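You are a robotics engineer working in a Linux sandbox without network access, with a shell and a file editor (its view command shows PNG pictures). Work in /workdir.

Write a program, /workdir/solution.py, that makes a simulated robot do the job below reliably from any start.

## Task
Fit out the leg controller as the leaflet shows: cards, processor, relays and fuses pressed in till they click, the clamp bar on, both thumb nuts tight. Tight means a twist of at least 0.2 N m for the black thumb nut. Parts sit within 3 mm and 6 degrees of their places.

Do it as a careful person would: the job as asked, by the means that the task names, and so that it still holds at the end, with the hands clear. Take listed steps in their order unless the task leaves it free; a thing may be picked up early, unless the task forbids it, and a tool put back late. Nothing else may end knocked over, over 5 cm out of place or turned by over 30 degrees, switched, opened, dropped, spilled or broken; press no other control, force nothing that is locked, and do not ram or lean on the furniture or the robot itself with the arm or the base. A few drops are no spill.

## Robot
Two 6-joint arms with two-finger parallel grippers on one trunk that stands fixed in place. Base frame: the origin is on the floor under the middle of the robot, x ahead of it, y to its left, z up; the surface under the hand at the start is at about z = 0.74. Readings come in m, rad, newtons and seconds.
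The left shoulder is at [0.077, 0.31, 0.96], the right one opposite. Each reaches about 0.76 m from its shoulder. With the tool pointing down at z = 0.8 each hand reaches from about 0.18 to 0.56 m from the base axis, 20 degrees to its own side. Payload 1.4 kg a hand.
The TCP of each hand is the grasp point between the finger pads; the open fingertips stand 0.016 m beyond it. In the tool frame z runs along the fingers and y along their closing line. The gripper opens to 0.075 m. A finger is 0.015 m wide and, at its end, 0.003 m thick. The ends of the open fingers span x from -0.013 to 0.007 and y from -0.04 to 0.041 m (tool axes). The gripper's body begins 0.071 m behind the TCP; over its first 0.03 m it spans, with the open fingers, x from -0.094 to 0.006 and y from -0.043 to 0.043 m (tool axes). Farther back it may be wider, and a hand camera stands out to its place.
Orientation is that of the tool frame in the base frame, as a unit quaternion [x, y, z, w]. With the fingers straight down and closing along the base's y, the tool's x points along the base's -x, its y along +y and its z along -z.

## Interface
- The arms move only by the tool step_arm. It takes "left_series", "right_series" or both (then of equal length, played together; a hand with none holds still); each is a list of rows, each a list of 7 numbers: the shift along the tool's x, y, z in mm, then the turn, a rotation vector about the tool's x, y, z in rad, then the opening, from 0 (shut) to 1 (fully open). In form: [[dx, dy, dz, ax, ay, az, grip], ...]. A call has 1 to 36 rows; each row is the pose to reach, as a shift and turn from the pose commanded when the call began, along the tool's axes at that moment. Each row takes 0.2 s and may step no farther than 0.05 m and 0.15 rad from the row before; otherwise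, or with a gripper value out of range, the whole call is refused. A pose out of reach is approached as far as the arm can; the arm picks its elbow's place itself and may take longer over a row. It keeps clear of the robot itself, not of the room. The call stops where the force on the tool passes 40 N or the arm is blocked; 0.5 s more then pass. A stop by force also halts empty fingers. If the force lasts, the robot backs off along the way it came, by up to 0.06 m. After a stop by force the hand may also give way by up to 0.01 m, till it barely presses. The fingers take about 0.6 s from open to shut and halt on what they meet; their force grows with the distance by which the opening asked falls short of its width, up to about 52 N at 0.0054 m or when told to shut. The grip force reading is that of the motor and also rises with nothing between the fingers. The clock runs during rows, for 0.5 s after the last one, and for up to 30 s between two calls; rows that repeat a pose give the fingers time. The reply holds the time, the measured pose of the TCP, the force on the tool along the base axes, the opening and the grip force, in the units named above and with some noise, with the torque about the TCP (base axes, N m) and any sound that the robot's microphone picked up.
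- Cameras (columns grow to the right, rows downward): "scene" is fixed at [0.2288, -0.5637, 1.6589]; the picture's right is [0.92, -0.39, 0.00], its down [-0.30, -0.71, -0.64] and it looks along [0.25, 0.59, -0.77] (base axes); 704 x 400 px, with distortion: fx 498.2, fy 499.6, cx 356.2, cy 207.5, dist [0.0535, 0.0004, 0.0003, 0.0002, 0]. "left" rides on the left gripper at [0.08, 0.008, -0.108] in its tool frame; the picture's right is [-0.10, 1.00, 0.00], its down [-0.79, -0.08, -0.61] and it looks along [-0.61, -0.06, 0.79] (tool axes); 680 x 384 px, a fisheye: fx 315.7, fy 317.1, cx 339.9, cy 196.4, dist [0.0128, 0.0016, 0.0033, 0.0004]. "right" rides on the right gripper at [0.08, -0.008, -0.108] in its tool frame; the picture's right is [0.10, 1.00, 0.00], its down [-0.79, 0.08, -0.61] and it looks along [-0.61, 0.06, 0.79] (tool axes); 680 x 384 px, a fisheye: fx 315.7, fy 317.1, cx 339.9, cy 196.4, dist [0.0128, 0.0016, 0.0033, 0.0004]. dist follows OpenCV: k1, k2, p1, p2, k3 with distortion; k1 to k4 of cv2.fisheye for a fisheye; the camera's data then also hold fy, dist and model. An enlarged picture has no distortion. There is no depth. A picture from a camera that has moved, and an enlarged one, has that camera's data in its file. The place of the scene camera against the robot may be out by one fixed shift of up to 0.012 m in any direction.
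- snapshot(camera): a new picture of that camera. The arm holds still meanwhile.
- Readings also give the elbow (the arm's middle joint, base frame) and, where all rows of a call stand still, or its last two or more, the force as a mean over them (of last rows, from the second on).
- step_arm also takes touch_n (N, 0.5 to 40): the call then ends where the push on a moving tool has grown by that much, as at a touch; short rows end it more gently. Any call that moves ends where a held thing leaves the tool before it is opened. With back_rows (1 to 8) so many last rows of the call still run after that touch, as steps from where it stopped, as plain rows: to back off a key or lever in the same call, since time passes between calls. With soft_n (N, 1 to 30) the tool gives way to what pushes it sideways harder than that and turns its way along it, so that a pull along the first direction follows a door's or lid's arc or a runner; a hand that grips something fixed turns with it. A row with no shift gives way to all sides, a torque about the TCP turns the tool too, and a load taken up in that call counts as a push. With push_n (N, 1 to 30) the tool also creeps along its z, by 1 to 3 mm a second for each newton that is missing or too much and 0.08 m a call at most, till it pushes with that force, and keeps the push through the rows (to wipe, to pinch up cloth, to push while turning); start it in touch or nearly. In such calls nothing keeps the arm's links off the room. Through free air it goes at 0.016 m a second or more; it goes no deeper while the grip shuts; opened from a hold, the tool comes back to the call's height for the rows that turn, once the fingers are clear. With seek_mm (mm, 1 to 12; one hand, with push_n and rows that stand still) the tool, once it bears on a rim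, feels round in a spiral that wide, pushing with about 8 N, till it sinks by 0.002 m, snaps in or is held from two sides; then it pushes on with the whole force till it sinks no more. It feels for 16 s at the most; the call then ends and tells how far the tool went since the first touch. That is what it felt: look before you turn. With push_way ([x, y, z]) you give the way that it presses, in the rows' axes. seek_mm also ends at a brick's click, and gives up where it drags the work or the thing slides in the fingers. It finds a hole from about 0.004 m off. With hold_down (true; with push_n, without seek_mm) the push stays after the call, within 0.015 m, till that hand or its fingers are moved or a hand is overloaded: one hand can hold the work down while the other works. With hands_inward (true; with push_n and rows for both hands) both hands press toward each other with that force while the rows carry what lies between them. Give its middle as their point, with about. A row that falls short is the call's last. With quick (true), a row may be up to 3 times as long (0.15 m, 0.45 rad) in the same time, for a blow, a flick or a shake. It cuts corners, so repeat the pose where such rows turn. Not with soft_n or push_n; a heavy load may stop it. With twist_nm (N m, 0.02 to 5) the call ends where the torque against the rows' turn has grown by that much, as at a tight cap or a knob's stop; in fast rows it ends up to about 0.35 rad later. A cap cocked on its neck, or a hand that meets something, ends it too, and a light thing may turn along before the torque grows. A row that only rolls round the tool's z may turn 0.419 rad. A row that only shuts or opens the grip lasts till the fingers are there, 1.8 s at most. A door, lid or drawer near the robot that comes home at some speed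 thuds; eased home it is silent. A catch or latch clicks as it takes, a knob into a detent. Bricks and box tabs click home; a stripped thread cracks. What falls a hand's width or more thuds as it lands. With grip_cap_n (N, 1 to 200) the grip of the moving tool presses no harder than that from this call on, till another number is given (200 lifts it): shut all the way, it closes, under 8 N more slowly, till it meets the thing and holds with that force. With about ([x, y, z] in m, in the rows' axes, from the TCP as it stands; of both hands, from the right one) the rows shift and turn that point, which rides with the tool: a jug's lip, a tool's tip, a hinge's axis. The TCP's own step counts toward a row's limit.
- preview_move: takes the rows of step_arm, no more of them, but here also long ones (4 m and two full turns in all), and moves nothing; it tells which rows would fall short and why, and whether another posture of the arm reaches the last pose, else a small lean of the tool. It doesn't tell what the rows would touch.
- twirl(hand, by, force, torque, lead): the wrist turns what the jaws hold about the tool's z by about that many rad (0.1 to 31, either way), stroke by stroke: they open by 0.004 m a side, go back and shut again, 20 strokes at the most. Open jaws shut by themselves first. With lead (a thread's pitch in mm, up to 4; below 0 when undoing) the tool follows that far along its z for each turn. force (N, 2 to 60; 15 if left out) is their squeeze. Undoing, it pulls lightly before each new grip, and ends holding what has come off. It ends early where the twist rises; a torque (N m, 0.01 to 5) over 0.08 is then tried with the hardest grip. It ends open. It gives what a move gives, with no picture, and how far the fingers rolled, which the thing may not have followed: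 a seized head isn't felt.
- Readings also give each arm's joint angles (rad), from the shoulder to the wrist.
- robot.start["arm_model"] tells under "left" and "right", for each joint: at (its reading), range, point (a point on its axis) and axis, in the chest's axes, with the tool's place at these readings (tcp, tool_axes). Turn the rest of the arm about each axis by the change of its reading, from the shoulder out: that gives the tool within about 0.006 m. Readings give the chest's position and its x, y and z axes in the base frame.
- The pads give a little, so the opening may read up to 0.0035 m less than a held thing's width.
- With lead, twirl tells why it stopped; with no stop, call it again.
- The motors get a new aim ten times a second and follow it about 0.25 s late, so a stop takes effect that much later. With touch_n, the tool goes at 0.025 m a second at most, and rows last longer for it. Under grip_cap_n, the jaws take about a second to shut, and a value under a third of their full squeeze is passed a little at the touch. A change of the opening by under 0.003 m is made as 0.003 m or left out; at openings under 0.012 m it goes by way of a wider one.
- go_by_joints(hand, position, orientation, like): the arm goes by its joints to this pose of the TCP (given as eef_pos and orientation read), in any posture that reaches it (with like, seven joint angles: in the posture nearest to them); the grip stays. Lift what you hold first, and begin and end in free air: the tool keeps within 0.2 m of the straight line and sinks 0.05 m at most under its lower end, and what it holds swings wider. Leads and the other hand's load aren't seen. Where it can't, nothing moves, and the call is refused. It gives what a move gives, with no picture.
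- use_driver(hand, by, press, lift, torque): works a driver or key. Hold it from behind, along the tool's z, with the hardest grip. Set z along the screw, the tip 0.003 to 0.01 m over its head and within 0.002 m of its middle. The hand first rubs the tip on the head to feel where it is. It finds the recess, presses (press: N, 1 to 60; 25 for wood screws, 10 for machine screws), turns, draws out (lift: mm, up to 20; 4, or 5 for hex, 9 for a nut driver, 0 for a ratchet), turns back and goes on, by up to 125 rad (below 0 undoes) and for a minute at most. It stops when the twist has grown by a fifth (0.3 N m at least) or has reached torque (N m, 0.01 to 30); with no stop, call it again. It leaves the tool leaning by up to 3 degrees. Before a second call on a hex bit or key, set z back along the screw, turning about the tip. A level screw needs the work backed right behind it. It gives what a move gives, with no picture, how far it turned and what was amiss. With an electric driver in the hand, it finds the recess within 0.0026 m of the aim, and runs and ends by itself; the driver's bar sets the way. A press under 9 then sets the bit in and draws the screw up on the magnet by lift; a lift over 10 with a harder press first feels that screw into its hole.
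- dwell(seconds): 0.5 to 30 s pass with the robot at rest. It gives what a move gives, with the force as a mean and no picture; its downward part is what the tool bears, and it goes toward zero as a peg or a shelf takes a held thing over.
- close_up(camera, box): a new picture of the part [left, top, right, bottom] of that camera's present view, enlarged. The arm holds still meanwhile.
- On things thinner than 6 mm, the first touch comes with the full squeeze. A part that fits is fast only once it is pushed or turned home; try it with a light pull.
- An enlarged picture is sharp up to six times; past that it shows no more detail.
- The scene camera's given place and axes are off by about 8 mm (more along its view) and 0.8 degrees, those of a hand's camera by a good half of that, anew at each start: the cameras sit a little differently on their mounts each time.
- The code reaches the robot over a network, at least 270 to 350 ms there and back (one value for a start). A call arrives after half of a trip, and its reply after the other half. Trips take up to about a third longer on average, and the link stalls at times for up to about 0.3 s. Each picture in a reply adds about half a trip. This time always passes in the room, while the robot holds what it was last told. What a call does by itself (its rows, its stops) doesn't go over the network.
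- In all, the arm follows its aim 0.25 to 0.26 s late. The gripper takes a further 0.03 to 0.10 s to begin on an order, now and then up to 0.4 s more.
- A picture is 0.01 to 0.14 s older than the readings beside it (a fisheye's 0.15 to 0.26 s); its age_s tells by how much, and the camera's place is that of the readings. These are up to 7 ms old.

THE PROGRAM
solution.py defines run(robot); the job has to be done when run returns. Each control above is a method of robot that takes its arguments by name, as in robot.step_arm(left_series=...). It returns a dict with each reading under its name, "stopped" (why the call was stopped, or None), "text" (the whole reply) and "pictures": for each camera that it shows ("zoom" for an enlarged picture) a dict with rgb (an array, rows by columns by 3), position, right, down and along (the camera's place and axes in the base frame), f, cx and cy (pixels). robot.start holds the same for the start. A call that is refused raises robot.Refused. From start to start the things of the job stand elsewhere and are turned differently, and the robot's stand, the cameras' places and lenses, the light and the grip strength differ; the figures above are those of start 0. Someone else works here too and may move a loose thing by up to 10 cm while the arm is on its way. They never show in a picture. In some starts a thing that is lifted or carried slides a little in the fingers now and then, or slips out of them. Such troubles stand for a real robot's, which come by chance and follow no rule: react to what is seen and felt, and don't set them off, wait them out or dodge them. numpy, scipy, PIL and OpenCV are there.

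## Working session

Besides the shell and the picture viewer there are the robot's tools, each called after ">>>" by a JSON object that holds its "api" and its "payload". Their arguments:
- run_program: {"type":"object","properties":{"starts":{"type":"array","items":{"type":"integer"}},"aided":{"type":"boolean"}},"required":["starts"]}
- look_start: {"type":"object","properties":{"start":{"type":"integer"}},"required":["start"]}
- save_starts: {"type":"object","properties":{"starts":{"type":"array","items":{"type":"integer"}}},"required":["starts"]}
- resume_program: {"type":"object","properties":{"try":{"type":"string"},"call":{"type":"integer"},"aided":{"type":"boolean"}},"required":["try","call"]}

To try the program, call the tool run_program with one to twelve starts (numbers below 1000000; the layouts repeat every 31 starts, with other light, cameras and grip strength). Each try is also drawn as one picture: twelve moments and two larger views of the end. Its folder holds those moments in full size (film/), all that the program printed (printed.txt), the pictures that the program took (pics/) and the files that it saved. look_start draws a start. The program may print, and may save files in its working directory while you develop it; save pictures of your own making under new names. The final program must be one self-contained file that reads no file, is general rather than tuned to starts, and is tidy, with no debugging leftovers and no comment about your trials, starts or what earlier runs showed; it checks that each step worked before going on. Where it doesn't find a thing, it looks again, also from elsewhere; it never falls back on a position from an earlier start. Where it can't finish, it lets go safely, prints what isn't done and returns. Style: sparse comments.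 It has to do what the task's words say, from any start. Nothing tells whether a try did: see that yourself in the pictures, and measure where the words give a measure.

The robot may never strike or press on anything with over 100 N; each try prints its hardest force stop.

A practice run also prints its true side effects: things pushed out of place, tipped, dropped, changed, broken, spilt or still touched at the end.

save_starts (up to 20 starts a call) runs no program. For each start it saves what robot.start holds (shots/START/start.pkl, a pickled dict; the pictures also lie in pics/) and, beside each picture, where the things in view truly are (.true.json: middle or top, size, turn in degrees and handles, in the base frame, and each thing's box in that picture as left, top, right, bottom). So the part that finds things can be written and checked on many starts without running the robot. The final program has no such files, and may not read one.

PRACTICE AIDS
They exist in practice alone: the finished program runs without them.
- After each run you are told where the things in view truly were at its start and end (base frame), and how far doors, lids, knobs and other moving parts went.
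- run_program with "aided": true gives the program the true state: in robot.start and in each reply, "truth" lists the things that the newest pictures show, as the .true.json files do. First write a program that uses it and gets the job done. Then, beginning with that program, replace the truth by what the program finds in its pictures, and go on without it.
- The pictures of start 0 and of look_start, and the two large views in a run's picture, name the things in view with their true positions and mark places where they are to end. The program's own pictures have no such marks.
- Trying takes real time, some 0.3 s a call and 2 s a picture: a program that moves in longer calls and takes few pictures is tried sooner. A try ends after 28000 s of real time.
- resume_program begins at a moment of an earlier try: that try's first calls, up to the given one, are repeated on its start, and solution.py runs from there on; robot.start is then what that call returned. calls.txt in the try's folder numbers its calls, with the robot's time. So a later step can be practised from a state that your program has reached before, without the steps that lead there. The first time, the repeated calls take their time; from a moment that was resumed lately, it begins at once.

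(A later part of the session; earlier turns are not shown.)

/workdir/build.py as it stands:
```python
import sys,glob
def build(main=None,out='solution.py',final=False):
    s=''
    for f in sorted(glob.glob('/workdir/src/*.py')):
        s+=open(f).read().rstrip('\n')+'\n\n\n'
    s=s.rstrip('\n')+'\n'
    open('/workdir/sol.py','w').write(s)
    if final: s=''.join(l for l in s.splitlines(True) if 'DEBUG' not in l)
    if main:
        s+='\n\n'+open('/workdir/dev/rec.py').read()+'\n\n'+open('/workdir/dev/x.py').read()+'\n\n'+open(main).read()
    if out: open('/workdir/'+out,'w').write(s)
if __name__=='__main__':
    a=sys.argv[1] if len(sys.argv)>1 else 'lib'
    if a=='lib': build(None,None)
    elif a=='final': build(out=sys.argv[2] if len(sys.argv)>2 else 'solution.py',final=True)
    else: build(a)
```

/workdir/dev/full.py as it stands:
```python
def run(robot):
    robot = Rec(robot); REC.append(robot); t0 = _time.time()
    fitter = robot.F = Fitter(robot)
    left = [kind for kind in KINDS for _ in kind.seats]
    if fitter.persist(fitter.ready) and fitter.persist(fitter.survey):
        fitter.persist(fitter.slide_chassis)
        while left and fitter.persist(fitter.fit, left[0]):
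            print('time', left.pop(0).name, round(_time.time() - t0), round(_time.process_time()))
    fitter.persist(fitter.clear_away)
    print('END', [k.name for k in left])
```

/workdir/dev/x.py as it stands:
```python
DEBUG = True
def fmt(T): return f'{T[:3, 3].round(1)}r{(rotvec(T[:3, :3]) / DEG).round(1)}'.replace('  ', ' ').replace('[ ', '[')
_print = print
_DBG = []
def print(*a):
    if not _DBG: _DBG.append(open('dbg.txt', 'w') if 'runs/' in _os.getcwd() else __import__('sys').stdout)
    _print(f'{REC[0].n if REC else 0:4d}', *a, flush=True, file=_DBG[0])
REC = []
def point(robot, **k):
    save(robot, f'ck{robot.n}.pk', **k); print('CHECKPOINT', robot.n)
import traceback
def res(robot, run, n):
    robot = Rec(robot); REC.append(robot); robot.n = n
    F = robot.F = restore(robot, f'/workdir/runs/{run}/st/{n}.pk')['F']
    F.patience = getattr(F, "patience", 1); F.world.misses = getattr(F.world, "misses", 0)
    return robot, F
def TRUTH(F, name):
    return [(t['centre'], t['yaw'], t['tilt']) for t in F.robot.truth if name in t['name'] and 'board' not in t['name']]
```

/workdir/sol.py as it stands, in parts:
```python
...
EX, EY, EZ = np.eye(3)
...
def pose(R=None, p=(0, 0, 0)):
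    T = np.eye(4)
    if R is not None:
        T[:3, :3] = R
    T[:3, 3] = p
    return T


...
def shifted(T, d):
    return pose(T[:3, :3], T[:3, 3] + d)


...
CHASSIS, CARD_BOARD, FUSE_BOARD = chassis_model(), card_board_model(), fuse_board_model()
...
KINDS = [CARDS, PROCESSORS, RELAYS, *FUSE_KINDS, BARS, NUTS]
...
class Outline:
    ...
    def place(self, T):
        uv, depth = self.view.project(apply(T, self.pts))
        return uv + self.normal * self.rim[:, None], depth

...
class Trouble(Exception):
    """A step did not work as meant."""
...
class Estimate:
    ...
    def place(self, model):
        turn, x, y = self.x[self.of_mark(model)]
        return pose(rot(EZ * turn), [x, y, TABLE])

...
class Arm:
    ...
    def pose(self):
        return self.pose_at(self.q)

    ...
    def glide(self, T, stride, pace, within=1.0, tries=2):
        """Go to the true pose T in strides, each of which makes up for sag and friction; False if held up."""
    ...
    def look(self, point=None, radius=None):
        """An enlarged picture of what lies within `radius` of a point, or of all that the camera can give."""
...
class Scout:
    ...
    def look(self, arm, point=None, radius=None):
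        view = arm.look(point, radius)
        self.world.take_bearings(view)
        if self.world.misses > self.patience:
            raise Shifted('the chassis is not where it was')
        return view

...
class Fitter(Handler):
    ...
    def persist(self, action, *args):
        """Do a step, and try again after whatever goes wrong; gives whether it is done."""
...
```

```bash
cd /workdir && W=160 dev/lg 076_start170 | head -40; cat > dev/t1.py <<'E'
def run(robot):
    robot, F = res(robot, '075_start170', 608)
    kind = [k for k in KINDS if k.name == 'yellow fuse'][0]
    arm = F.arms[1]
    F.look(arm, arm.pose[:3, 3], 100)
    arm.glide(shifted(arm.pose, -22 * EZ), 8, 3, within=1.2)
    arm.glide(shifted(arm.pose, -22 * EX), 8, 3, within=1.2)
    print('board', fmt(F.world.estimate.place(FUSE_BOARD)), fmt(arm.pose))
    F.trouble = Trouble('forced')
    print('RESULT', F.persist(F.fit, kind), fmt(F.world.estimate.place(FUSE_BOARD)))
    F.persist(F.clear_away)
E
python3 build.py dev/t1.py
```

```text
 602 inspect yellow fuse 0.68 0.27 [651.2 -311.1 742.7]r[-7.2 -90.2 -6.3] 1 [-0.5 -1.5 -0.5]
 602 cost 27.6
 602 pick cost False 12.9
 602 cost 105.0
 602 pick cost True 2.9
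 602 plan yellow fuse ('right', '[13.8 0. 5.5]r[-0. -125. -0.]', 28.8, '[645.7 -310.1 758.8]r[10.7 144.2 -4.2]')
 611 miss [-0.3 -0. -0.3]
 612 shut 27.8 28.8
 613 lifted [-0.12 0.04 -0.49] [-0.34 -0.2 5.77]
 615 bring right inf inf False
 615 TROUBLE Awkward the yellow fuse is held awkwardly 
 631 inspect yellow fuse 0.71 0.38 [391.5 42. 746.2]r[1.8 -88.8 1.1] 2 [ 0.3 -0.1 0.3]
 631 cost 5.3
 631 pick cost False 0.0
 631 plan yellow fuse ('right', '[14.5 0. 11.3]r[-0. -105. -0.]', 28.8, '[380.5 41.6 759.1]r[-2.6 166.1 1. ]')
 634 pushed? 0.43 0.43 [ 1.7 0.8 -2.3]
 638 pushed? 0.39 0.38 [ 1.6 1.4 -0.7]
 641 miss [-0. 0.1 -1. ]
 642 shut 27.8 28.8
 643 lifted [-0.26 -0.25 -0.84] [-2.27 -0.37 4.37]
 645 pushed? 0.4 0.48 [ 1.5 0.8 -0.7]
 645 bring right inf 4.4 ('[0. -5. 25.2]r[-110.4 110.4 29.6]', '[330.4 -107.9 855.1]r[-32.9 2.9 -83.1]')
 647 pushed? 0.41 0.4 [-3.2 -0.4 -2. ]
 659 miss [-0.1 0.3 0.5]
 660 shut 8.4 8.6
 665 bring left 0.9 0.9 False
 667 offset [2.5 0.6 41.3]r[0.4 0.6 -0.1]
 671 offset [-0.2 -2.1 21.4]r[0. 0.2 0.1]
 677 landed [-0.8 0.1 11.3]r[0.1 0.2 0.2] [0. 0.]
 680 offset [0. -1.7 7. ]r[-0.2 0.3 0.1]
 681 press 13 [-2.6 0.8 -4.1]r[-0.2 0.1 0.1]
 682 ! None snap
 682 press 16 [0.1 0. 0. ]r[0.2 0.4 0.1]
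 686 RESULT True
```

>>> {"api": "resume_program", "payload": {"try": "075_start170", "call": 608}}

```text
start 170: the program ran to its end; ended at 1917 s after 296 calls; force stops 0; side effects: none; picture: runs/077_start170/film.png
truly, at the start (base frame, m): leg controller chassis middle [0.494, -0.058, 0.785], turned -152.0 degrees; orange clamp bar middle [0.543, 0.228, 0.763], turned -91.0 degrees; purple motor card middle [0.48, 0.311, 0.775], turned -91.0 degrees; purple motor card middle [0.478, 0.255, 0.775], turned -91.0 degrees; purple motor card middle [0.477, 0.199, 0.775], turned -91.0 degrees; purple motor card middle [0.442, 0.094, 0.752], turned -116.0 degrees; yellow blade fuse middle [0.648, -0.302, 0.744], turned -8.0 degrees; green blade fuse middle [0.466, -0.28, 0.755], turned -13.0 degrees; orange blade fuse middle [0.604, -0.437, 0.755], turned -45.0 degrees; red blade fuse middle [0.525, -0.318, 0.755], turned -85.0 degrees; blue power relay middle [0.555, -0.501, 0.757], turned -92.0 degrees; blue power relay middle [0.467, -0.444, 0.762], turned -58.0 degrees; red processor module middle [0.555, -0.258, 0.764], turned -90.0 degrees; black thumb nut middle [0.458, 0.349, 0.758], turned -66.0 degrees; black thumb nut middle [0.597, 0.134, 0.758], turned -37.0 degrees; motor card board middle [0.535, 0.229, 0.753], turned -91.0 degrees
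truly, at the end (base frame, m): leg controller chassis middle [0.494, -0.057, 0.785], turned -151.0 degrees; orange clamp bar middle [0.544, 0.228, 0.763], turned -91.0 degrees; purple motor card middle [0.495, -0.104, 0.787], turned -151.0 degrees; purple motor card middle [0.527, -0.087, 0.787], turned -151.0 degrees; purple motor card middle [0.464, -0.121, 0.787], turned -151.0 degrees; purple motor card middle [0.559, -0.07, 0.788], turned -151.0 degrees; yellow blade fuse middle [0.565, 0.025, 0.78], turned -151.0 degrees; green blade fuse middle [0.542, 0.012, 0.78], turned -151.0 degrees; orange blade fuse middle [0.519, 0.0, 0.78], turned -151.0 degrees; red blade fuse middle [0.496, -0.012, 0.78], turned -151.0 degrees; blue power relay middle [0.387, -0.072, 0.781], turned 29.0 degrees; blue power relay middle [0.421, -0.054, 0.781], turned -151.0 degrees; red processor module middle [0.459, -0.033, 0.776], turned -152.0 degrees; black thumb nut middle [0.458, 0.349, 0.758], turned -66.0 degrees; black thumb nut middle [0.597, 0.134, 0.758], turned -37.0 degrees; fuse and relay board middle [0.529, -0.33, 0.753], turned -90.0 degrees
```

```bash
cd /workdir && W=160 dev/lg 077_start170 | grep -v 'pushed?' | head -90
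```

```text
 615 board [526.8 -337.5 740. ]r[-0. -0. -90.7] [628.4 -311.4 753.1]r[9.1 150.2 -2.6]
 615 touched [526.8 -337.5 740. ]r[-0. -0. -90.7]
 617 rise 39.5 0.7 [-6. -0. -2.]
 618 rise 1.0 0.61 [-1. -0. 6.]
 631 inspect yellow fuse 0.72 0.98 [630.3 -305.5 745. ]r[6.7 93.8 -7.2] 176 [-10.2 2.7 0.2]
 633 inspect yellow fuse 0.66 0.97 [630.5 -305.8 744.4]r[125.9 -9.8 120.1] 177 [-9.9 2.4 -0.4]
 635 inspect yellow fuse 0.65 0.98 [630.6 -306. 744.3]r[125.8 -9.8 120.2] 177 [-9.9 2.2 -0.4]
 635 cost inf
 635 cost 14.3
 635 pick cost True 4.6
 635 plan yellow fuse ('right', '[12.7 0. 11.6]r[76.1 -0. -163.1]', 28.8, '[642.6 -307.9 757.9]r[10.8 142.3 -3.3]')
 644 miss [-0.4 0.9 0.3]
 645 shut 27.8 28.8
 646 lifted [-0.58 0.13 -0.8 ] [-0.78 -0.4 6.75]
 648 bring right inf 6.8 ('[0. 6. 32.8]r[110.4 110.4 -29.6]', '[394.9 67.3 852.5]r[-38.1 -100.2 -97.6]')
 661 miss [ 1.2 1.4 -0.1]
 662 shut 7.0 8.6
 667 bring left 1.1 1.1 False
 670 offset [1.5 -4.6 38.2]r[-0.1 0.1 0.5]
 675 offset [0.6 -3. 15.7]r[-0.2 -0. 0.1]
 679 landed [0.3 -0.6 8.4]r[-0.1 -0. 0. ] [0. 0.]
 682 offset [6.9 -9. 0.7]r[-1.7 -0.9 0.2]
 690 offset [1. -1.8 21.8]r[-0.1 0.1 0.1]
 697 landed [-0.2 0.1 7.9]r[-0.1 0. 0.1] [ 0. -0.]
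 700 offset [4.2 -7.6 0.5]r[-1. -0.8 0.3]
 708 offset [-0.3 -0.6 26.1]r[0.3 0.7 0.2]
 715 landed [-0.7 0.9 9.1]r[0.2 0.2 0.2] [-0.24 0.27]
 718 offset [5.5 -8.6 0.8]r[-1.6 -0.9 0.2]
 727 offset [1.2 -1.3 21.6]r[-0. 0.1 0.1]
 732 landed [1.6 -1.2 5.1]r[-0.3 -0.3 -0. ] [ 0.03 -0.46]
 735 offset [4.6 -8.6 0.5]r[-1.5 -0.7 0.1]
 745 offset [-0.4 -0.5 21.9]r[-0.2 -0. 0.5]
 751 landed [0.3 0.9 10.3]r[0.2 -0.1 0. ] [-0.03 1.4 ]
 754 offset [6.8 -9.2 0.8]r[-2. -1.2 0.2]
 760 TROUBLE Awkward the yellow fuse does not find its slots 
 762 rise 19.3 1.1 [ 0. -0. 0.]
 775 inspect yellow fuse 0.42 0.43 [356.6 405.8 761.7]r[-170.2 -56.6 0.2] 180 [-2.8 5.4 -0.3]
 775 cost 11.2
 775 pick cost False 0.1
 775 plan yellow fuse ('left', '[0. -18. 3.3]r[-23.5 23.5 87.8]', 8.6, '[345.8 420.3 758.3]r[145.4 -72.9 38.1]')
 784 miss [ 0.8 0.5 -0.6]
 785 shut 8.1 8.6
 786 lifted [ 0.19 0.03 -1.41] [0.76 1.25 1.83]
 788 bring left inf 11.0 ('[0. 16.4 1.5]r[69.3 69.3 -69.3]', '[393.4 -95.2 883.5]r[138.2 -21.2 85. ]')
 799 miss [ 0.4 -0.4 -0.6]
 800 shut 8.1 8.6
 805 bring right inf 5.9 ('[0. -16.9 21.8]r[-110.4 110.4 29.6]', '[462.5 77. 855. ]r[-40.7 52.6 158.5]')
 817 miss [ 0.7 -0.2 0.8]
 818 shut 8.4 8.6
 823 bring left 2.1 2.1 False
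 825 offset [0.7 -3.4 37.8]r[0.3 0.1 -0.2]
 828 offset [1.5 -0.7 22. ]r[-0.2 0.1 0.1]
 836 landed [-1. 1.6 12.1]r[0.4 0.1 -0.1] [0. 0.]
 839 offset [1.2 -0.2 12.4]r[0.4 0.2 -0.1]
 843 offset [1.8 -0.5 12.4]r[-0.2 0.7 -0.2]
 843 rests 1.9 2.4
 850 offset [-1.5 2. 25.4]r[0.7 0.3 0.1]
 855 landed [-3.1 1.5 10.7]r[0.2 0.1 -0. ] [-1.7 1.28]
 858 offset [-2.1 0.3 11.4]r[0.4 0.4 0.1]
 862 offset [-1.7 0.4 11.1]r[-0.5 1.1 0. ]
 862 rests 0.6 0.8
 868 offset [-0.3 -0.9 19.3]r[0. 0.1 0.2]
 874 landed [-3.4 1.5 10.6]r[0.3 0.2 -0.1] [-1.44 1.04]
 877 offset [-2.4 -0.4 11. ]r[0.2 0.7 0.1]
 881 offset [-1.4 -1.2 10.8]r[-0.3 0.3 -0.4]
 881 rests 0.3 0.3
 888 offset [-2.6 1.2 24. ]r[0.3 0.5 0.2]
 894 landed [-0.9 2.6 9.3]r[0.2 -0.3 0.1] [-1.65 2.47]
 897 offset [0.3 0.8 7.5]r[-0.4 0.2 -0. ]
 898 press 13 [-4.1 -0.4 -2.9]r[-0.1 0. 0.4]
 899 ! None snap
 899 press 16 [-1.4 -0.1 2.1]r[0.1 0.4 0.3]
 903 RESULT True [524.9 -337.6 740. ]r[-0. -0. -90.6]
```

```bash
cd /workdir && python3 build.py dev/full.py; for d in runs/06[78]_* runs/07[23]_*; do n=${d##*start}; echo "$((n%31)) $n: $(grep -E '^ *[0-9]+ +cost ' $d/dbg.txt | awk '$3>11{printf "%s ",$3}') | $(grep -c TROUBLE $d/dbg.txt)"; done | sort -n
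```

```text
0 155: 11.9  | 2
1 156: 14.0  | 1
2 157: 11.1 101.4 101.0 13.6  | 3
3 158: 11.4  | 2
4 159: 11.1 12.4 14.9  | 0
4 314:  | 
5 160: inf  | 2
6 161: inf inf  | 1
6 161: inf inf inf inf inf inf inf inf inf inf inf inf inf inf inf inf inf inf  | 18
7 162: 11.3  | 3
8 163: 14.0 19.5 inf inf inf inf inf inf inf inf inf inf inf inf inf inf inf inf inf inf  | 18
8 163: 14.0 22.9 inf 11.8  | 1
9 164: 13.6 12.6 12.7  | 0
10 165: 12.5  | 1
10 320:  | 
10 320: 12.4  | 1
10 351: 12.5  | 1
10 382: 12.5  | 2
10 382: 12.5  | 2
10 413: 12.5  | 1
11 166: 12.4  | 0
12 136:  | 
12 167: 16.2 12.3 12.1  | 0
13 137:  | 
14 138:  | 
14 169: 11.8 12.7 12.9 inf 102.2  | 4
14 169: 11.8 13.2  | 18
15 139:  | 
16 140:  | 
17 141:  | 
18 142:  | 
19 143:  | 
20 144:  | 
20 175: 11.5 13.8 101.3  | 4
20 330:  | 
21 145:  | 
22 146:  | 
23 147:  | 
24 148:  | 
25 149:  | 
26 150:  | 
27 151:  | 
28 152:  | 
28 183: 11.1  | 1
29 153:  | 
29 339:  | 
30 154:  | 
30 340:  | grep: runs/067_start136/dbg.txt: No such file or directory
grep: runs/067_start136/dbg.txt: No such file or directory
grep: runs/067_start137/dbg.txt: No such file or directory
grep: runs/067_start137/dbg.txt: No such file or directory
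grep: runs/067_start138/dbg.txt: No such file or directory
grep: runs/067_start138/dbg.txt: No such file or directory
grep: runs/067_start139/dbg.txt: No such file or directory
grep: runs/067_start139/dbg.txt: No such file or directory
grep: runs/067_start140/dbg.txt: No such file or directory
grep: runs/067_start140/dbg.txt: No such file or directory
grep: runs/067_start141/dbg.txt: No such file or directory
grep: runs/067_start141/dbg.txt: No such file or directory
grep: runs/067_start142/dbg.txt: No such file or directory
grep: runs/067_start142/dbg.txt: No such file or directory
grep: runs/067_start143/dbg.txt: No such file or directory
grep: runs/067_start143/dbg.txt: No such file or directory
grep: runs/067_start144/dbg.txt: No such file or directory
grep: runs/067_start144/dbg.txt: No such file or directory
grep: runs/067_start145/dbg.txt: No such file or directory
grep: runs/067_start145/dbg.txt: No such file or directory
grep: runs/067_start146/dbg.txt: No such file or directory
grep: runs/067_start146/dbg.txt: No such file or directory
grep: runs/067_start147/dbg.txt: No such file or directory
grep: runs/067_start147/dbg.txt: No such file or directory
grep: runs/068_start148/dbg.txt: No such file or directory
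grep: runs/068_start148/dbg.txt: No such file or directory
grep: runs/068_start149/dbg.txt: No such file or directory
grep: runs/068_start149/dbg.txt: No such file or directory
grep: runs/068_start150/dbg.txt: No such file or directory
grep: runs/068_start150/dbg.txt: No such file or directory
grep: runs/068_start151/dbg.txt: No such file or directory
grep: runs/068_start151/dbg.txt: No such file or directory
grep: runs/068_start152/dbg.txt: No such file or directory
grep: runs/068_start152/dbg.txt: No such file or directory
grep: runs/068_start153/dbg.txt: No such file or directory
grep: runs/068_start153/dbg.txt: No such file or directory
grep: runs/068_start154/dbg.txt: No such file or directory
grep: runs/068_start154/dbg.txt: No such file or directory
grep: runs/068_start314/dbg.txt: No such file or directory
grep: runs/068_start314/dbg.txt: No such file or directory
grep: runs/068_start320/dbg.txt: No such file or directory
grep: runs/068_start320/dbg.txt: No such file or directory
grep: runs/068_start330/dbg.txt: No such file or directory
grep: runs/068_start330/dbg.txt: No such file or directory
grep: runs/068_start339/dbg.txt: No such file or directory
grep: runs/068_start339/dbg.txt: No such file or directory
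grep: runs/068_start340/dbg.txt: No such file or directory
grep: runs/068_start340/dbg.txt: No such file or directory
```

>>> {"api": "run_program", "payload": {"starts": [201,232,209,240,188,194,200,206,192,191,203,198]}}

```text
start 201: the program ran to its end; ended at 2964 s after 1358 calls; force stops 0; side effects: none; picture: runs/078_start201/film.png
truly, at the start (base frame, m): leg controller chassis middle [0.494, -0.058, 0.785], turned -152.0 degrees; orange clamp bar middle [0.543, 0.228, 0.763], turned -91.0 degrees; purple motor card middle [0.48, 0.311, 0.775], turned -91.0 degrees; purple motor card middle [0.478, 0.255, 0.775], turned -91.0 degrees; purple motor card middle [0.477, 0.199, 0.775], turned -91.0 degrees; purple motor card middle [0.442, 0.094, 0.752], turned -116.0 degrees; yellow blade fuse middle [0.648, -0.302, 0.744], turned -8.0 degrees; green blade fuse middle [0.466, -0.28, 0.755], turned -13.0 degrees; orange blade fuse middle [0.604, -0.437, 0.755], turned -45.0 degrees; red blade fuse middle [0.525, -0.318, 0.755], turned -85.0 degrees; blue power relay middle [0.555, -0.501, 0.757], turned -92.0 degrees; blue power relay middle [0.467, -0.444, 0.762], turned -58.0 degrees; red processor module middle [0.555, -0.258, 0.764], turned -90.0 degrees; black thumb nut middle [0.458, 0.349, 0.758], turned -66.0 degrees; black thumb nut middle [0.597, 0.134, 0.758], turned -37.0 degrees; motor card board middle [0.535, 0.229, 0.753], turned -91.0 degrees
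truly, at the end (base frame, m): leg controller chassis middle [0.493, -0.055, 0.785], turned -151.0 degrees; orange clamp bar middle [0.514, -0.091, 0.814], turned -151.0 degrees; purple motor card middle [0.496, -0.102, 0.787], turned -151.0 degrees; purple motor card middle [0.527, -0.084, 0.787], turned -151.0 degrees; purple motor card middle [0.464, -0.119, 0.787], turned -151.0 degrees; purple motor card middle [0.559, -0.066, 0.787], turned -151.0 degrees; yellow blade fuse middle [0.564, 0.028, 0.78], turned -151.0 degrees; green blade fuse middle [0.541, 0.015, 0.78], turned -151.0 degrees; orange blade fuse middle [0.518, 0.003, 0.78], turned -151.0 degrees; red blade fuse middle [0.496, -0.01, 0.78], turned -151.0 degrees; blue power relay middle [0.387, -0.071, 0.781], turned 29.0 degrees; blue power relay middle [0.421, -0.052, 0.781], turned -151.0 degrees; red processor module middle [0.459, -0.031, 0.776], turned -151.0 degrees; black thumb nut middle [0.427, -0.141, 0.825], turned -81.0 degrees; black thumb nut middle [0.601, -0.043, 0.825], turned -34.0 degrees; fuse and relay board middle [0.53, -0.33, 0.753], turned -90.0 degrees

start 232: the program ran to its end; ended at 2961 s after 1327 calls; force stops 0; side effects: none; picture: runs/078_start232/film.png
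truly, at the start (base frame, m): leg controller chassis middle [0.494, -0.058, 0.785], turned -152.0 degrees; orange clamp bar middle [0.543, 0.228, 0.763], turned -91.0 degrees; purple motor card middle [0.48, 0.311, 0.775], turned -91.0 degrees; purple motor card middle [0.478, 0.255, 0.775], turned -91.0 degrees; purple motor card middle [0.477, 0.199, 0.775], turned -91.0 degrees; purple motor card middle [0.442, 0.094, 0.752], turned -116.0 degrees; yellow blade fuse middle [0.648, -0.302, 0.744], turned -8.0 degrees; green blade fuse middle [0.466, -0.28, 0.755], turned -13.0 degrees; orange blade fuse middle [0.604, -0.437, 0.755], turned -45.0 degrees; red blade fuse middle [0.525, -0.318, 0.755], turned -85.0 degrees; blue power relay middle [0.555, -0.501, 0.757], turned -92.0 degrees; blue power relay middle [0.467, -0.444, 0.762], turned -58.0 degrees; red processor module middle [0.555, -0.258, 0.764], turned -90.0 degrees; black thumb nut middle [0.458, 0.349, 0.758], turned -66.0 degrees; black thumb nut middle [0.597, 0.134, 0.758], turned -37.0 degrees; motor card board middle [0.535, 0.229, 0.753], turned -91.0 degrees
truly, at the end (base frame, m): leg controller chassis middle [0.493, -0.058, 0.785], turned -152.0 degrees; orange clamp bar middle [0.514, -0.094, 0.814], turned -152.0 degrees; purple motor card middle [0.526, -0.087, 0.787], turned -152.0 degrees; purple motor card middle [0.463, -0.121, 0.787], turned -152.0 degrees; purple motor card middle [0.495, -0.105, 0.787], turned -152.0 degrees; purple motor card middle [0.558, -0.07, 0.787], turned -152.0 degrees; yellow blade fuse middle [0.564, 0.025, 0.78], turned 28.0 degrees; green blade fuse middle [0.542, 0.012, 0.78], turned -152.0 degrees; orange blade fuse middle [0.519, 0.0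, 0.78], turned -152.0 degrees; red blade fuse middle [0.496, -0.013, 0.781], turned -152.0 degrees; blue power relay middle [0.387, -0.072, 0.781], turned 28.0 degrees; blue power relay middle [0.42, -0.053, 0.781], turned -152.0 degrees; red processor module middle [0.459, -0.033, 0.776], turned -152.0 degrees; black thumb nut middle [0.601, -0.047, 0.825], turned -72.0 degrees; black thumb nut middle [0.425, -0.142, 0.825], turned -158.0 degrees; fuse and relay board middle [0.53, -0.33, 0.753], turned -90.0 degrees

start 209: the program ran to its end; ended at 2478 s after 1128 calls; force stops 0; side effects: none; picture: runs/078_start209/film.png
truly, at the start (base frame, m): leg controller chassis middle [0.515, -0.06, 0.785], turned -97.0 degrees; orange clamp bar middle [0.538, 0.23, 0.763], turned -90.0 degrees; purple motor card middle [0.472, 0.311, 0.775], turned -90.0 degrees; purple motor card middle [0.472, 0.255, 0.775], turned -90.0 degrees; purple motor card middle [0.483, 0.182, 0.761], turned -90.0 degrees; purple motor card middle [0.458, 0.094, 0.753], turned -75.0 degrees; yellow blade fuse middle [0.59, -0.315, 0.755], turned -122.0 degrees; green blade fuse middle [0.477, -0.327, 0.755], turned 89.0 degrees; orange blade fuse middle [0.422, -0.472, 0.744], turned -108.0 degrees; red blade fuse middle [0.43, -0.316, 0.755], turned 139.0 degrees; blue power relay middle [0.471, -0.39, 0.762], turned 1.0 degrees; blue power relay middle [0.558, -0.476, 0.751], turned 66.0 degrees; red processor module middle [0.511, -0.234, 0.762], turned -1.0 degrees; black thumb nut middle [0.648, 0.308, 0.747], turned -163.0 degrees; black thumb nut middle [0.592, 0.263, 0.758], turned -153.0 degrees; fuse and relay board middle [0.53, -0.33, 0.753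], turned -90.0 degrees
truly, at the end (base frame, m): leg controller chassis middle [0.514, -0.06, 0.785], turned -98.0 degrees; orange clamp bar middle [0.556, -0.066, 0.814], turned -98.0 degrees; purple motor card middle [0.562, -0.015, 0.787], turned -98.0 degrees; purple motor card middle [0.558, -0.05, 0.787], turned -98.0 degrees; purple motor card middle [0.548, -0.122, 0.787], turned -98.0 degrees; purple motor card middle [0.553, -0.086, 0.787], turned -98.0 degrees; yellow blade fuse middle [0.49, 0.046, 0.78], turned -98.0 degrees; green blade fuse middle [0.486, 0.02, 0.78], turned -98.0 degrees; orange blade fuse middle [0.483, -0.005, 0.78], turned 82.0 degrees; red blade fuse middle [0.48, -0.031, 0.78], turned -98.0 degrees; blue power relay middle [0.463, -0.154, 0.781], turned -98.0 degrees; blue power relay middle [0.468, -0.116, 0.781], turned -98.0 degrees; red processor module middle [0.474, -0.073, 0.776], turned -98.0 degrees; black thumb nut middle [0.542, -0.165, 0.825], turned -65.0 degrees; black thumb nut middle [0.569, 0.033, 0.825], turned 85.0 degrees; fuse and relay board middle [0.53, -0.33, 0.753], turned -90.0 degrees

start 240: the program ran to its end; ended at 2676 s after 1167 calls; force stops 0; side effects: none; picture: runs/078_start240/film.png
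truly, at the start (base frame, m): leg controller chassis middle [0.515, -0.06, 0.785], turned -97.0 degrees; orange clamp bar middle [0.538, 0.23, 0.763], turned -90.0 degrees; purple motor card middle [0.472, 0.311, 0.775], turned -90.0 degrees; purple motor card middle [0.472, 0.255, 0.775], turned -90.0 degrees; purple motor card middle [0.483, 0.182, 0.761], turned -90.0 degrees; purple motor card middle [0.458, 0.094, 0.753], turned -75.0 degrees; yellow blade fuse middle [0.59, -0.315, 0.755], turned -122.0 degrees; green blade fuse middle [0.477, -0.327, 0.755], turned 89.0 degrees; orange blade fuse middle [0.422, -0.472, 0.744], turned -108.0 degrees; red blade fuse middle [0.43, -0.316, 0.755], turned 139.0 degrees; blue power relay middle [0.471, -0.39, 0.762], turned 1.0 degrees; blue power relay middle [0.558, -0.476, 0.751], turned 66.0 degrees; red processor module middle [0.511, -0.234, 0.762], turned -1.0 degrees; black thumb nut middle [0.648, 0.308, 0.747], turned -163.0 degrees; black thumb nut middle [0.592, 0.263, 0.758], turned -153.0 degrees; fuse and relay board middle [0.53, -0.33, 0.753], turned -90.0 degrees
truly, at the end (base frame, m): leg controller chassis middle [0.515, -0.06, 0.785], turned -97.0 degrees; orange clamp bar middle [0.557, -0.065, 0.814], turned -97.0 degrees; purple motor card middle [0.563, -0.014, 0.787], turned -97.0 degrees; purple motor card middle [0.558, -0.05, 0.787], turned -97.0 degrees; purple motor card middle [0.549, -0.121, 0.787], turned -97.0 degrees; purple motor card middle [0.554, -0.085, 0.787], turned -97.0 degrees; yellow blade fuse middle [0.49, 0.046, 0.78], turned 83.0 degrees; green blade fuse middle [0.487, 0.02, 0.78], turned 83.0 degrees; orange blade fuse middle [0.483, -0.005, 0.78],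 turned 83.0 degrees; red blade fuse middle [0.48, -0.031, 0.78], turned 83.0 degrees; blue power relay middle [0.464, -0.154, 0.782], turned -97.0 degrees; blue power relay middle [0.469, -0.116, 0.781], turned 83.0 degrees; red processor module middle [0.475, -0.073, 0.776], turned -97.0 degrees; black thumb nut middle [0.544, -0.164, 0.825], turned 87.0 degrees; black thumb nut middle [0.569, 0.034, 0.825], turned -146.0 degrees; fuse and relay board middle [0.53, -0.33, 0.753], turned -90.0 degrees

start 188: the program ran to its end; ended at 2762 s after 1249 calls; force stops 0; side effects: none; picture: runs/078_start188/film.png
truly, at the start (base frame, m): leg controller chassis middle [0.51, -0.063, 0.785], turned -15.0 degrees; orange clamp bar middle [0.542, 0.23, 0.763], turned -90.0 degrees; purple motor card middle [0.476, 0.311, 0.775], turned -90.0 degrees; purple motor card middle [0.476, 0.255, 0.775], turned -90.0 degrees; purple motor card middle [0.476, 0.199, 0.775], turned -90.0 degrees; purple motor card middle [0.49, 0.107, 0.756], turned 18.0 degrees; yellow blade fuse middle [0.541, -0.466, 0.749], turned -103.0 degrees; green blade fuse middle [0.445, -0.207, 0.755], turned 122.0 degrees; orange blade fuse middle [0.403, -0.428, 0.744], turned -164.0 degrees; red blade fuse middle [0.485, -0.328, 0.755], turned 144.0 degrees; blue power relay middle [0.576, -0.363, 0.762], turned 116.0 degrees; blue power relay middle [0.499, -0.495, 0.754], turned -47.0 degrees; red processor module middle [0.502, -0.27, 0.763], turned -45.0 degrees; black thumb nut middle [0.592, 0.26, 0.758], turned -90.0 degrees; black thumb nut middle [0.605, 0.187, 0.758], turned -73.0 degrees; fuse and relay board middle [0.53, -0.33, 0.753], turned -90.0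 degrees
truly, at the end (base frame, m): leg controller chassis middle [0.51, -0.063, 0.785], turned -15.0 degrees; orange clamp bar middle [0.522, -0.022, 0.814], turned -15.0 degrees; purple motor card middle [0.541, -0.028, 0.787], turned -15.0 degrees; purple motor card middle [0.471, -0.009, 0.787], turned -15.0 degrees; purple motor card middle [0.506, -0.018, 0.787], turned -15.0 degrees; purple motor card middle [0.576, -0.037, 0.787], turned -15.0 degrees; yellow blade fuse middle [0.402, -0.073, 0.78], turned 165.0 degrees; green blade fuse middle [0.427, -0.08, 0.78], turned -15.0 degrees; orange blade fuse middle [0.452, -0.087, 0.781], turned -15.0 degrees; red blade fuse middle [0.477, -0.093, 0.78], turned -15.0 degrees; blue power relay middle [0.56, -0.116, 0.781], turned -15.0 degrees; blue power relay middle [0.597, -0.126, 0.781], turned 165.0 degrees; red processor module middle [0.518, -0.104, 0.776], turned -15.0 degrees; black thumb nut middle [0.424, 0.004, 0.825], turned -28.0 degrees; black thumb nut middle [0.618, -0.048, 0.825], turned 153.0 degrees; fuse and relay board middle [0.53, -0.33, 0.753], turned -90.0 degrees

start 194: the program ran to its end; ended at 2632 s after 1179 calls; force stops 0; side effects: none; picture: runs/078_start194/film.png
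truly, at the start (base frame, m): leg controller chassis middle [0.511, 0.059, 0.785], turned 160.0 degrees; orange clamp bar middle [0.523, 0.33, 0.763], turned -83.0 degrees; purple motor card middle [0.447, 0.403, 0.775], turned -83.0 degrees; purple motor card middle [0.454, 0.347, 0.775], turned -83.0 degrees; purple motor card middle [0.501, 0.274, 0.764], turned -173.0 degrees; purple motor card middle [0.467, 0.236, 0.775], turned -83.0 degrees; yellow blade fuse middle [0.462, -0.382, 0.744], turned -46.0 degrees; green blade fuse middle [0.51, -0.137, 0.755], turned 35.0 degrees; orange blade fuse middle [0.635, -0.369, 0.744], turned -165.0 degrees; red blade fuse middle [0.559, -0.092, 0.75], turned 89.0 degrees; blue power relay middle [0.516, -0.256, 0.762], turned -19.0 degrees; blue power relay middle [0.596, -0.094, 0.758], turned 90.0 degrees; red processor module middle [0.555, -0.158, 0.764], turned -90.0 degrees; black thumb nut middle [0.413, 0.464, 0.753], turned 18.0 degrees; black thumb nut middle [0.567, 0.318, 0.758], turned 3.0 degrees; motor card board middle [0.515, 0.329, 0.753], turned -83.0 degrees
truly, at the end (base frame, m): leg controller chassis middle [0.511, 0.059, 0.785], turned 160.0 degrees; orange clamp bar middle [0.497, 0.02, 0.814], turned 160.0 degrees; purple motor card middle [0.511, 0.014, 0.787], turned 160.0 degrees; purple motor card middle [0.477, 0.026, 0.787], turned 160.0 degrees; purple motor card middle [0.545, 0.001, 0.787], turned 160.0 degrees; purple motor card middle [0.443, 0.038, 0.787], turned 160.0 degrees; yellow blade fuse middle [0.619, 0.059, 0.78], turned -20.0 degrees; green blade fuse middle [0.595, 0.068, 0.78], turned -20.0 degrees; orange blade fuse middle [0.571, 0.077, 0.78], turned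 -20.0 degrees; red blade fuse middle [0.546, 0.086, 0.78], turned -20.0 degrees; blue power relay middle [0.465, 0.116, 0.781], turned 160.0 degrees; blue power relay middle [0.43, 0.128, 0.781], turned -20.0 degrees; red processor module middle [0.507, 0.101, 0.776], turned 160.0 degrees; black thumb nut middle [0.59, -0.015, 0.825], turned -106.0 degrees; black thumb nut middle [0.402, 0.053, 0.825], turned 47.0 degrees; motor card board middle [0.515, 0.329, 0.753], turned -83.0 degrees

start 200: the program ran to its end; ended at 3446 s after 1579 calls; force stops 0; side effects: none; picture: runs/078_start200/film.png
truly, at the start (base frame, m): leg controller chassis middle [0.518, 0.067, 0.785], turned -1.0 degrees; orange clamp bar middle [0.545, 0.345, 0.763], turned -79.0 degrees; purple motor card middle [0.465, 0.413, 0.775], turned -79.0 degrees; purple motor card middle [0.476, 0.358, 0.775], turned -79.0 degrees; purple motor card middle [0.46, 0.321, 0.763], turned -79.0 degrees; purple motor card middle [0.503, 0.214, 0.756], turned 174.0 degrees; yellow blade fuse middle [0.518, -0.28, 0.755], turned 28.0 degrees; green blade fuse middle [0.48, -0.065, 0.744], turned -105.0 degrees; orange blade fuse middle [0.745, -0.345, 0.744], turned -167.0 degrees; red blade fuse middle [0.484, -0.179, 0.755], turned -8.0 degrees; blue power relay middle [0.573, -0.206, 0.762], turned 150.0 degrees; blue power relay middle [0.401, -0.209, 0.754], turned 170.0 degrees; red processor module middle [0.522, -0.097, 0.76], turned 23.0 degrees; black thumb nut middle [0.45, 0.448, 0.758], turned -66.0 degrees; black thumb nut middle [0.63, 0.226, 0.751], turned 162.0 degrees; motor card board middle [0.537, 0.344, 0.753], turned -79.0 degrees
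truly, at the end (base frame, m): leg controller chassis middle [0.518, 0.067, 0.785], turned 0.0 degrees; orange clamp bar middle [0.518, 0.109, 0.814], turned 0.0 degrees; purple motor card middle [0.466, 0.109, 0.787], turned 0.0 degrees; purple motor card middle [0.502, 0.11, 0.787], turned 0.0 degrees; purple motor card middle [0.574, 0.11, 0.787], turned 0.0 degrees; purple motor card middle [0.538, 0.109, 0.787], turned 0.0 degrees; yellow blade fuse middle [0.415, 0.029, 0.78], turned 180.0 degrees; green blade fuse middle [0.441, 0.03, 0.78], turned 0.0 degrees; orange blade fuse middle [0.467, 0.029, 0.78], turned 180.0 degrees; red blade fuse middle [0.493, 0.029, 0.78], turned 180.0 degrees; blue power relay middle [0.579, 0.029, 0.781], turned 0.0 degrees; blue power relay middle [0.617, 0.029, 0.781], turned 0.0 degrees; red processor module middle [0.535, 0.029, 0.776], turned 0.0 degrees; black thumb nut middle [0.418, 0.11, 0.825], turned -83.0 degrees; black thumb nut middle [0.618, 0.109, 0.825], turned -153.0 degrees; motor card board middle [0.537, 0.344, 0.753], turned -79.0 degrees

start 206: the program ran to its end; ended at 2687 s after 1192 calls; force stops 0; side effects: none; picture: runs/078_start206/film.png
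truly, at the start (base frame, m): leg controller chassis middle [0.507, -0.076, 0.785], turned 170.0 degrees; orange clamp bar middle [0.551, 0.228, 0.763], turned -80.0 degrees; purple motor card middle [0.472, 0.297, 0.775], turned -80.0 degrees; purple motor card middle [0.482, 0.242, 0.775], turned -80.0 degrees; purple motor card middle [0.503, 0.211, 0.774], turned -49.0 degrees; purple motor card middle [0.5, 0.132, 0.775], turned -80.0 degrees; yellow blade fuse middle [0.563, -0.204, 0.755], turned 123.0 degrees; green blade fuse middle [0.513, -0.322, 0.755], turned 8.0 degrees; orange blade fuse middle [0.394, -0.236, 0.744], turned -177.0 degrees; red blade fuse middle [0.445, -0.266, 0.755], turned 84.0 degrees; blue power relay middle [0.437, -0.452, 0.762], turned -115.0 degrees; blue power relay middle [0.609, -0.472, 0.751], turned 10.0 degrees; red processor module middle [0.544, -0.249, 0.764], turned -88.0 degrees; black thumb nut middle [0.602, 0.277, 0.758], turned -27.0 degrees; black thumb nut middle [0.626, 0.119, 0.758], turned 171.0 degrees; motor card board middle [0.543, 0.227, 0.753], turned -80.0 degrees
truly, at the end (base frame, m): leg controller chassis middle [0.474, -0.076, 0.785], turned 169.0 degrees; orange clamp bar middle [0.467, -0.117, 0.814], turned -12.0 degrees; purple motor card middle [0.446, -0.113, 0.787], turned 169.0 degrees; purple motor card middle [0.516, -0.128, 0.787], turned 169.0 degrees; purple motor card middle [0.481, -0.12, 0.787], turned 169.0 degrees; purple motor card middle [0.411, -0.106, 0.787], turned 169.0 degrees; yellow blade fuse middle [0.582, -0.059, 0.78], turned 169.0 degrees; green blade fuse middle [0.556, -0.054, 0.78], turned -11.0 degrees; orange blade fuse middle [0.531, -0.048, 0.78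], turned -11.0 degrees; red blade fuse middle [0.505, -0.043, 0.78], turned -11.0 degrees; blue power relay middle [0.384, -0.019, 0.781], turned -11.0 degrees; blue power relay middle [0.421, -0.027, 0.781], turned -11.0 degrees; red processor module middle [0.464, -0.035, 0.776], turned 169.0 degrees; black thumb nut middle [0.368, -0.097, 0.825], turned -110.0 degrees; black thumb nut middle [0.564, -0.137, 0.825], turned 94.0 degrees; fuse and relay board middle [0.522, -0.322, 0.753], turned -88.0 degrees

start 192: the program ran to its end; ended at 2498 s after 1085 calls; force stops 0; side effects: none; picture: runs/078_start192/film.png
truly, at the start (base frame, m): leg controller chassis middle [0.473, 0.051, 0.785], turned 76.0 degrees; orange clamp bar middle [0.538, 0.33, 0.763], turned -90.0 degrees; purple motor card middle [0.472, 0.412, 0.775], turned -90.0 degrees; purple motor card middle [0.472, 0.356, 0.775], turned -90.0 degrees; purple motor card middle [0.472, 0.3, 0.775], turned -90.0 degrees; purple motor card middle [0.419, 0.28, 0.753], turned 165.0 degrees; yellow blade fuse middle [0.434, -0.294, 0.755], turned -63.0 degrees; green blade fuse middle [0.478, -0.115, 0.755], turned 88.0 degrees; orange blade fuse middle [0.643, -0.051, 0.756], turned 151.0 degrees; red blade fuse middle [0.539, -0.223, 0.767], turned 145.0 degrees; blue power relay middle [0.584, -0.21, 0.762], turned 107.0 degrees; blue power relay middle [0.573, -0.275, 0.762], turned -31.0 degrees; red processor module middle [0.554, -0.158, 0.764], turned -90.0 degrees; black thumb nut middle [0.645, 0.265, 0.747], turned 139.0 degrees; black thumb nut middle [0.588, 0.275, 0.758], turned -90.0 degrees; motor card board middle [0.53, 0.33, 0.753], turned -90.0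 degrees
truly, at the end (base frame, m): leg controller chassis middle [0.471, 0.052, 0.785], turned 75.0 degrees; orange clamp bar middle [0.431, 0.062, 0.814], turned -105.0 degrees; purple motor card middle [0.435, 0.082, 0.787], turned 75.0 degrees; purple motor card middle [0.445, 0.117, 0.787], turned 75.0 degrees; purple motor card middle [0.426, 0.047, 0.787], turned 75.0 degrees; purple motor card middle [0.417, 0.012, 0.787], turned 75.0 degrees; yellow blade fuse middle [0.482, -0.057, 0.78], turned -105.0 degrees; green blade fuse middle [0.488, -0.032, 0.78], turned -105.0 degrees; orange blade fuse middle [0.495, -0.006, 0.78], turned 75.0 degrees; red blade fuse middle [0.501, 0.019, 0.78], turned 75.0 degrees; blue power relay middle [0.533, 0.139, 0.781], turned -105.0 degrees; blue power relay middle [0.523, 0.102, 0.781], turned 75.0 degrees; red processor module middle [0.512, 0.059, 0.776], turned 75.0 degrees; black thumb nut middle [0.456, 0.159, 0.825], turned -2.0 degrees; black thumb nut middle [0.405, -0.035, 0.825], turned -178.0 degrees; motor card board middle [0.529, 0.33, 0.753], turned -90.0 degrees

start 191: the program ran to its end; ended at 2442 s after 1097 calls; force stops 0; side effects: none; picture: runs/078_start191/film.png
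truly, at the start (base frame, m): leg controller chassis middle [0.509, 0.132, 0.785], turned -91.0 degrees; orange clamp bar middle [0.535, 0.428, 0.763], turned -91.0 degrees; purple motor card middle [0.47, 0.51, 0.775], turned -90.0 degrees; purple motor card middle [0.469, 0.454, 0.775], turned -90.0 degrees; purple motor card middle [0.469, 0.398, 0.775], turned -90.0 degrees; purple motor card middle [0.457, 0.298, 0.754], turned -79.0 degrees; yellow blade fuse middle [0.52, -0.273, 0.75], turned -82.0 degrees; green blade fuse middle [0.438, -0.072, 0.755], turned -169.0 degrees; orange blade fuse middle [0.562, -0.103, 0.755], turned 161.0 degrees; red blade fuse middle [0.468, -0.102, 0.768], turned -90.0 degrees; blue power relay middle [0.535, -0.171, 0.762], turned -162.0 degrees; blue power relay middle [0.435, -0.233, 0.762], turned -163.0 degrees; red processor module middle [0.555, -0.058, 0.764], turned -90.0 degrees; black thumb nut middle [0.585, 0.409, 0.758], turned -75.0 degrees; black thumb nut middle [0.595, 0.353, 0.758], turned -77.0 degrees; motor card board middle [0.527, 0.428, 0.753], turned -91.0 degrees
truly, at the end (base frame, m): leg controller chassis middle [0.509, 0.132, 0.785], turned -91.0 degrees; orange clamp bar middle [0.55, 0.131, 0.814], turned 89.0 degrees; purple motor card middle [0.551, 0.183, 0.787], turned -91.0 degrees; purple motor card middle [0.551, 0.111, 0.787], turned -91.0 degrees; purple motor card middle [0.551, 0.147, 0.787], turned -91.0 degrees; purple motor card middle [0.551, 0.075, 0.787], turned -91.0 degrees; yellow blade fuse middle [0.472, 0.235, 0.781], turned -91.0 degrees; green blade fuse middle [0.472, 0.209, 0.78], turned -91.0 degrees; orange blade fuse middle [0.472, 0.183, 0.78], turned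 -91.0 degrees; red blade fuse middle [0.471, 0.157, 0.78], turned -91.0 degrees; blue power relay middle [0.47, 0.033, 0.781], turned -91.0 degrees; blue power relay middle [0.471, 0.071, 0.781], turned 89.0 degrees; red processor module middle [0.471, 0.115, 0.776], turned -91.0 degrees; black thumb nut middle [0.552, 0.232, 0.825], turned 127.0 degrees; black thumb nut middle [0.55, 0.032, 0.825], turned 152.0 degrees; motor card board middle [0.527, 0.428, 0.753], turned -91.0 degrees

start 203: the program ran to its end; ended at 2728 s after 1234 calls; force stops 1, the hardest at 40 N; side effects: none; picture: runs/078_start203/film.png
truly, at the start (base frame, m): leg controller chassis middle [0.476, 0.055, 0.785], turned -92.0 degrees; orange clamp bar middle [0.538, 0.33, 0.763], turned -90.0 degrees; purple motor card middle [0.472, 0.411, 0.775], turned -90.0 degrees; purple motor card middle [0.472, 0.355, 0.775], turned -90.0 degrees; purple motor card middle [0.472, 0.299, 0.775], turned -90.0 degrees; purple motor card middle [0.472, 0.243, 0.775], turned -90.0 degrees; yellow blade fuse middle [0.581, -0.208, 0.755], turned -38.0 degrees; green blade fuse middle [0.476, -0.115, 0.755], turned 1.0 degrees; orange blade fuse middle [0.417, -0.229, 0.75], turned -173.0 degrees; red blade fuse middle [0.512, -0.205, 0.755], turned -4.0 degrees; blue power relay middle [0.4, -0.296, 0.751], turned 12.0 degrees; blue power relay middle [0.494, -0.344, 0.762], turned -76.0 degrees; red processor module middle [0.533, -0.084, 0.753], turned -84.0 degrees; black thumb nut middle [0.645, 0.258, 0.747], turned 159.0 degrees; black thumb nut middle [0.472, 0.463, 0.752], turned -172.0 degrees; motor card board middle [0.53, 0.33, 0.753], turned -90.0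 degrees
truly, at the end (base frame, m): leg controller chassis middle [0.476, 0.054, 0.785], turned -93.0 degrees; orange clamp bar middle [0.517, 0.052, 0.814], turned 88.0 degrees; purple motor card middle [0.518, 0.068, 0.787], turned -93.0 degrees; purple motor card middle [0.516, 0.032, 0.787], turned -93.0 degrees; purple motor card middle [0.515, -0.004, 0.787], turned -93.0 degrees; purple motor card middle [0.52, 0.104, 0.787], turned -93.0 degrees; yellow blade fuse middle [0.442, 0.158, 0.78], turned -93.0 degrees; green blade fuse middle [0.441, 0.132, 0.78], turned -93.0 degrees; orange blade fuse middle [0.44, 0.106, 0.78], turned -93.0 degrees; red blade fuse middle [0.439, 0.08, 0.78], turned -93.0 degrees; blue power relay middle [0.433, -0.044, 0.781], turned -93.0 degrees; blue power relay middle [0.435, -0.006, 0.781], turned -93.0 degrees; red processor module middle [0.437, 0.038, 0.776], turned -93.0 degrees; black thumb nut middle [0.513, -0.047, 0.825], turned 87.0 degrees; black thumb nut middle [0.522, 0.152, 0.825], turned -1.0 degrees; motor card board middle [0.53, 0.33, 0.753], turned -90.0 degrees

start 198: the program ran to its end; ended at 2759 s after 1226 calls; force stops 0; side effects: none; picture: runs/078_start198/film.png
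truly, at the start (base frame, m): leg controller chassis middle [0.534, 0.089, 0.785], turned 81.0 degrees; orange clamp bar middle [0.534, 0.381, 0.763], turned -90.0 degrees; purple motor card middle [0.468, 0.463, 0.775], turned -90.0 degrees; purple motor card middle [0.468, 0.407, 0.775], turned -90.0 degrees; purple motor card middle [0.398, 0.394, 0.749], turned 129.0 degrees; purple motor card middle [0.485, 0.297, 0.766], turned 88.0 degrees; yellow blade fuse middle [0.583, -0.148, 0.755], turned 48.0 degrees; green blade fuse middle [0.433, -0.085, 0.755], turned -117.0 degrees; orange blade fuse middle [0.507, -0.295, 0.755], turned -5.0 degrees; red blade fuse middle [0.47, -0.126, 0.755], turned -43.0 degrees; blue power relay middle [0.534, -0.217, 0.762], turned -51.0 degrees; blue power relay middle [0.593, -0.208, 0.762], turned 109.0 degrees; red processor module middle [0.555, -0.108, 0.764], turned -90.0 degrees; black thumb nut middle [0.595, 0.266, 0.758], turned 44.0 degrees; black thumb nut middle [0.593, 0.52, 0.753], turned 3.0 degrees; motor card board middle [0.526, 0.381, 0.753], turned -90.0 degrees
truly, at the end (base frame, m): leg controller chassis middle [0.535, 0.089, 0.785], turned 81.0 degrees; orange clamp bar middle [0.493, 0.096, 0.814], turned 80.0 degrees; purple motor card middle [0.502, 0.152, 0.787], turned 81.0 degrees; purple motor card middle [0.491, 0.081, 0.787], turned 81.0 degrees; purple motor card middle [0.496, 0.116, 0.787], turned 81.0 degrees; purple motor card middle [0.484, 0.045, 0.787], turned 81.0 degrees; yellow blade fuse middle [0.555, -0.018, 0.78], turned 81.0 degrees; green blade fuse middle [0.56, 0.008, 0.78], turned -99.0 degrees; orange blade fuse middle [0.564, 0.033, 0.78], turned -99.0 degrees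; red blade fuse middle [0.568, 0.059, 0.78], turned 81.0 degrees; blue power relay middle [0.588, 0.181, 0.782], turned 81.0 degrees; blue power relay middle [0.582, 0.144, 0.781], turned 81.0 degrees; red processor module middle [0.575, 0.1, 0.776], turned 81.0 degrees; black thumb nut middle [0.509, 0.194, 0.825], turned -69.0 degrees; black thumb nut middle [0.477, -0.003, 0.825], turned 113.0 degrees; motor card board middle [0.526, 0.381, 0.753], turned -90.0 degrees
```

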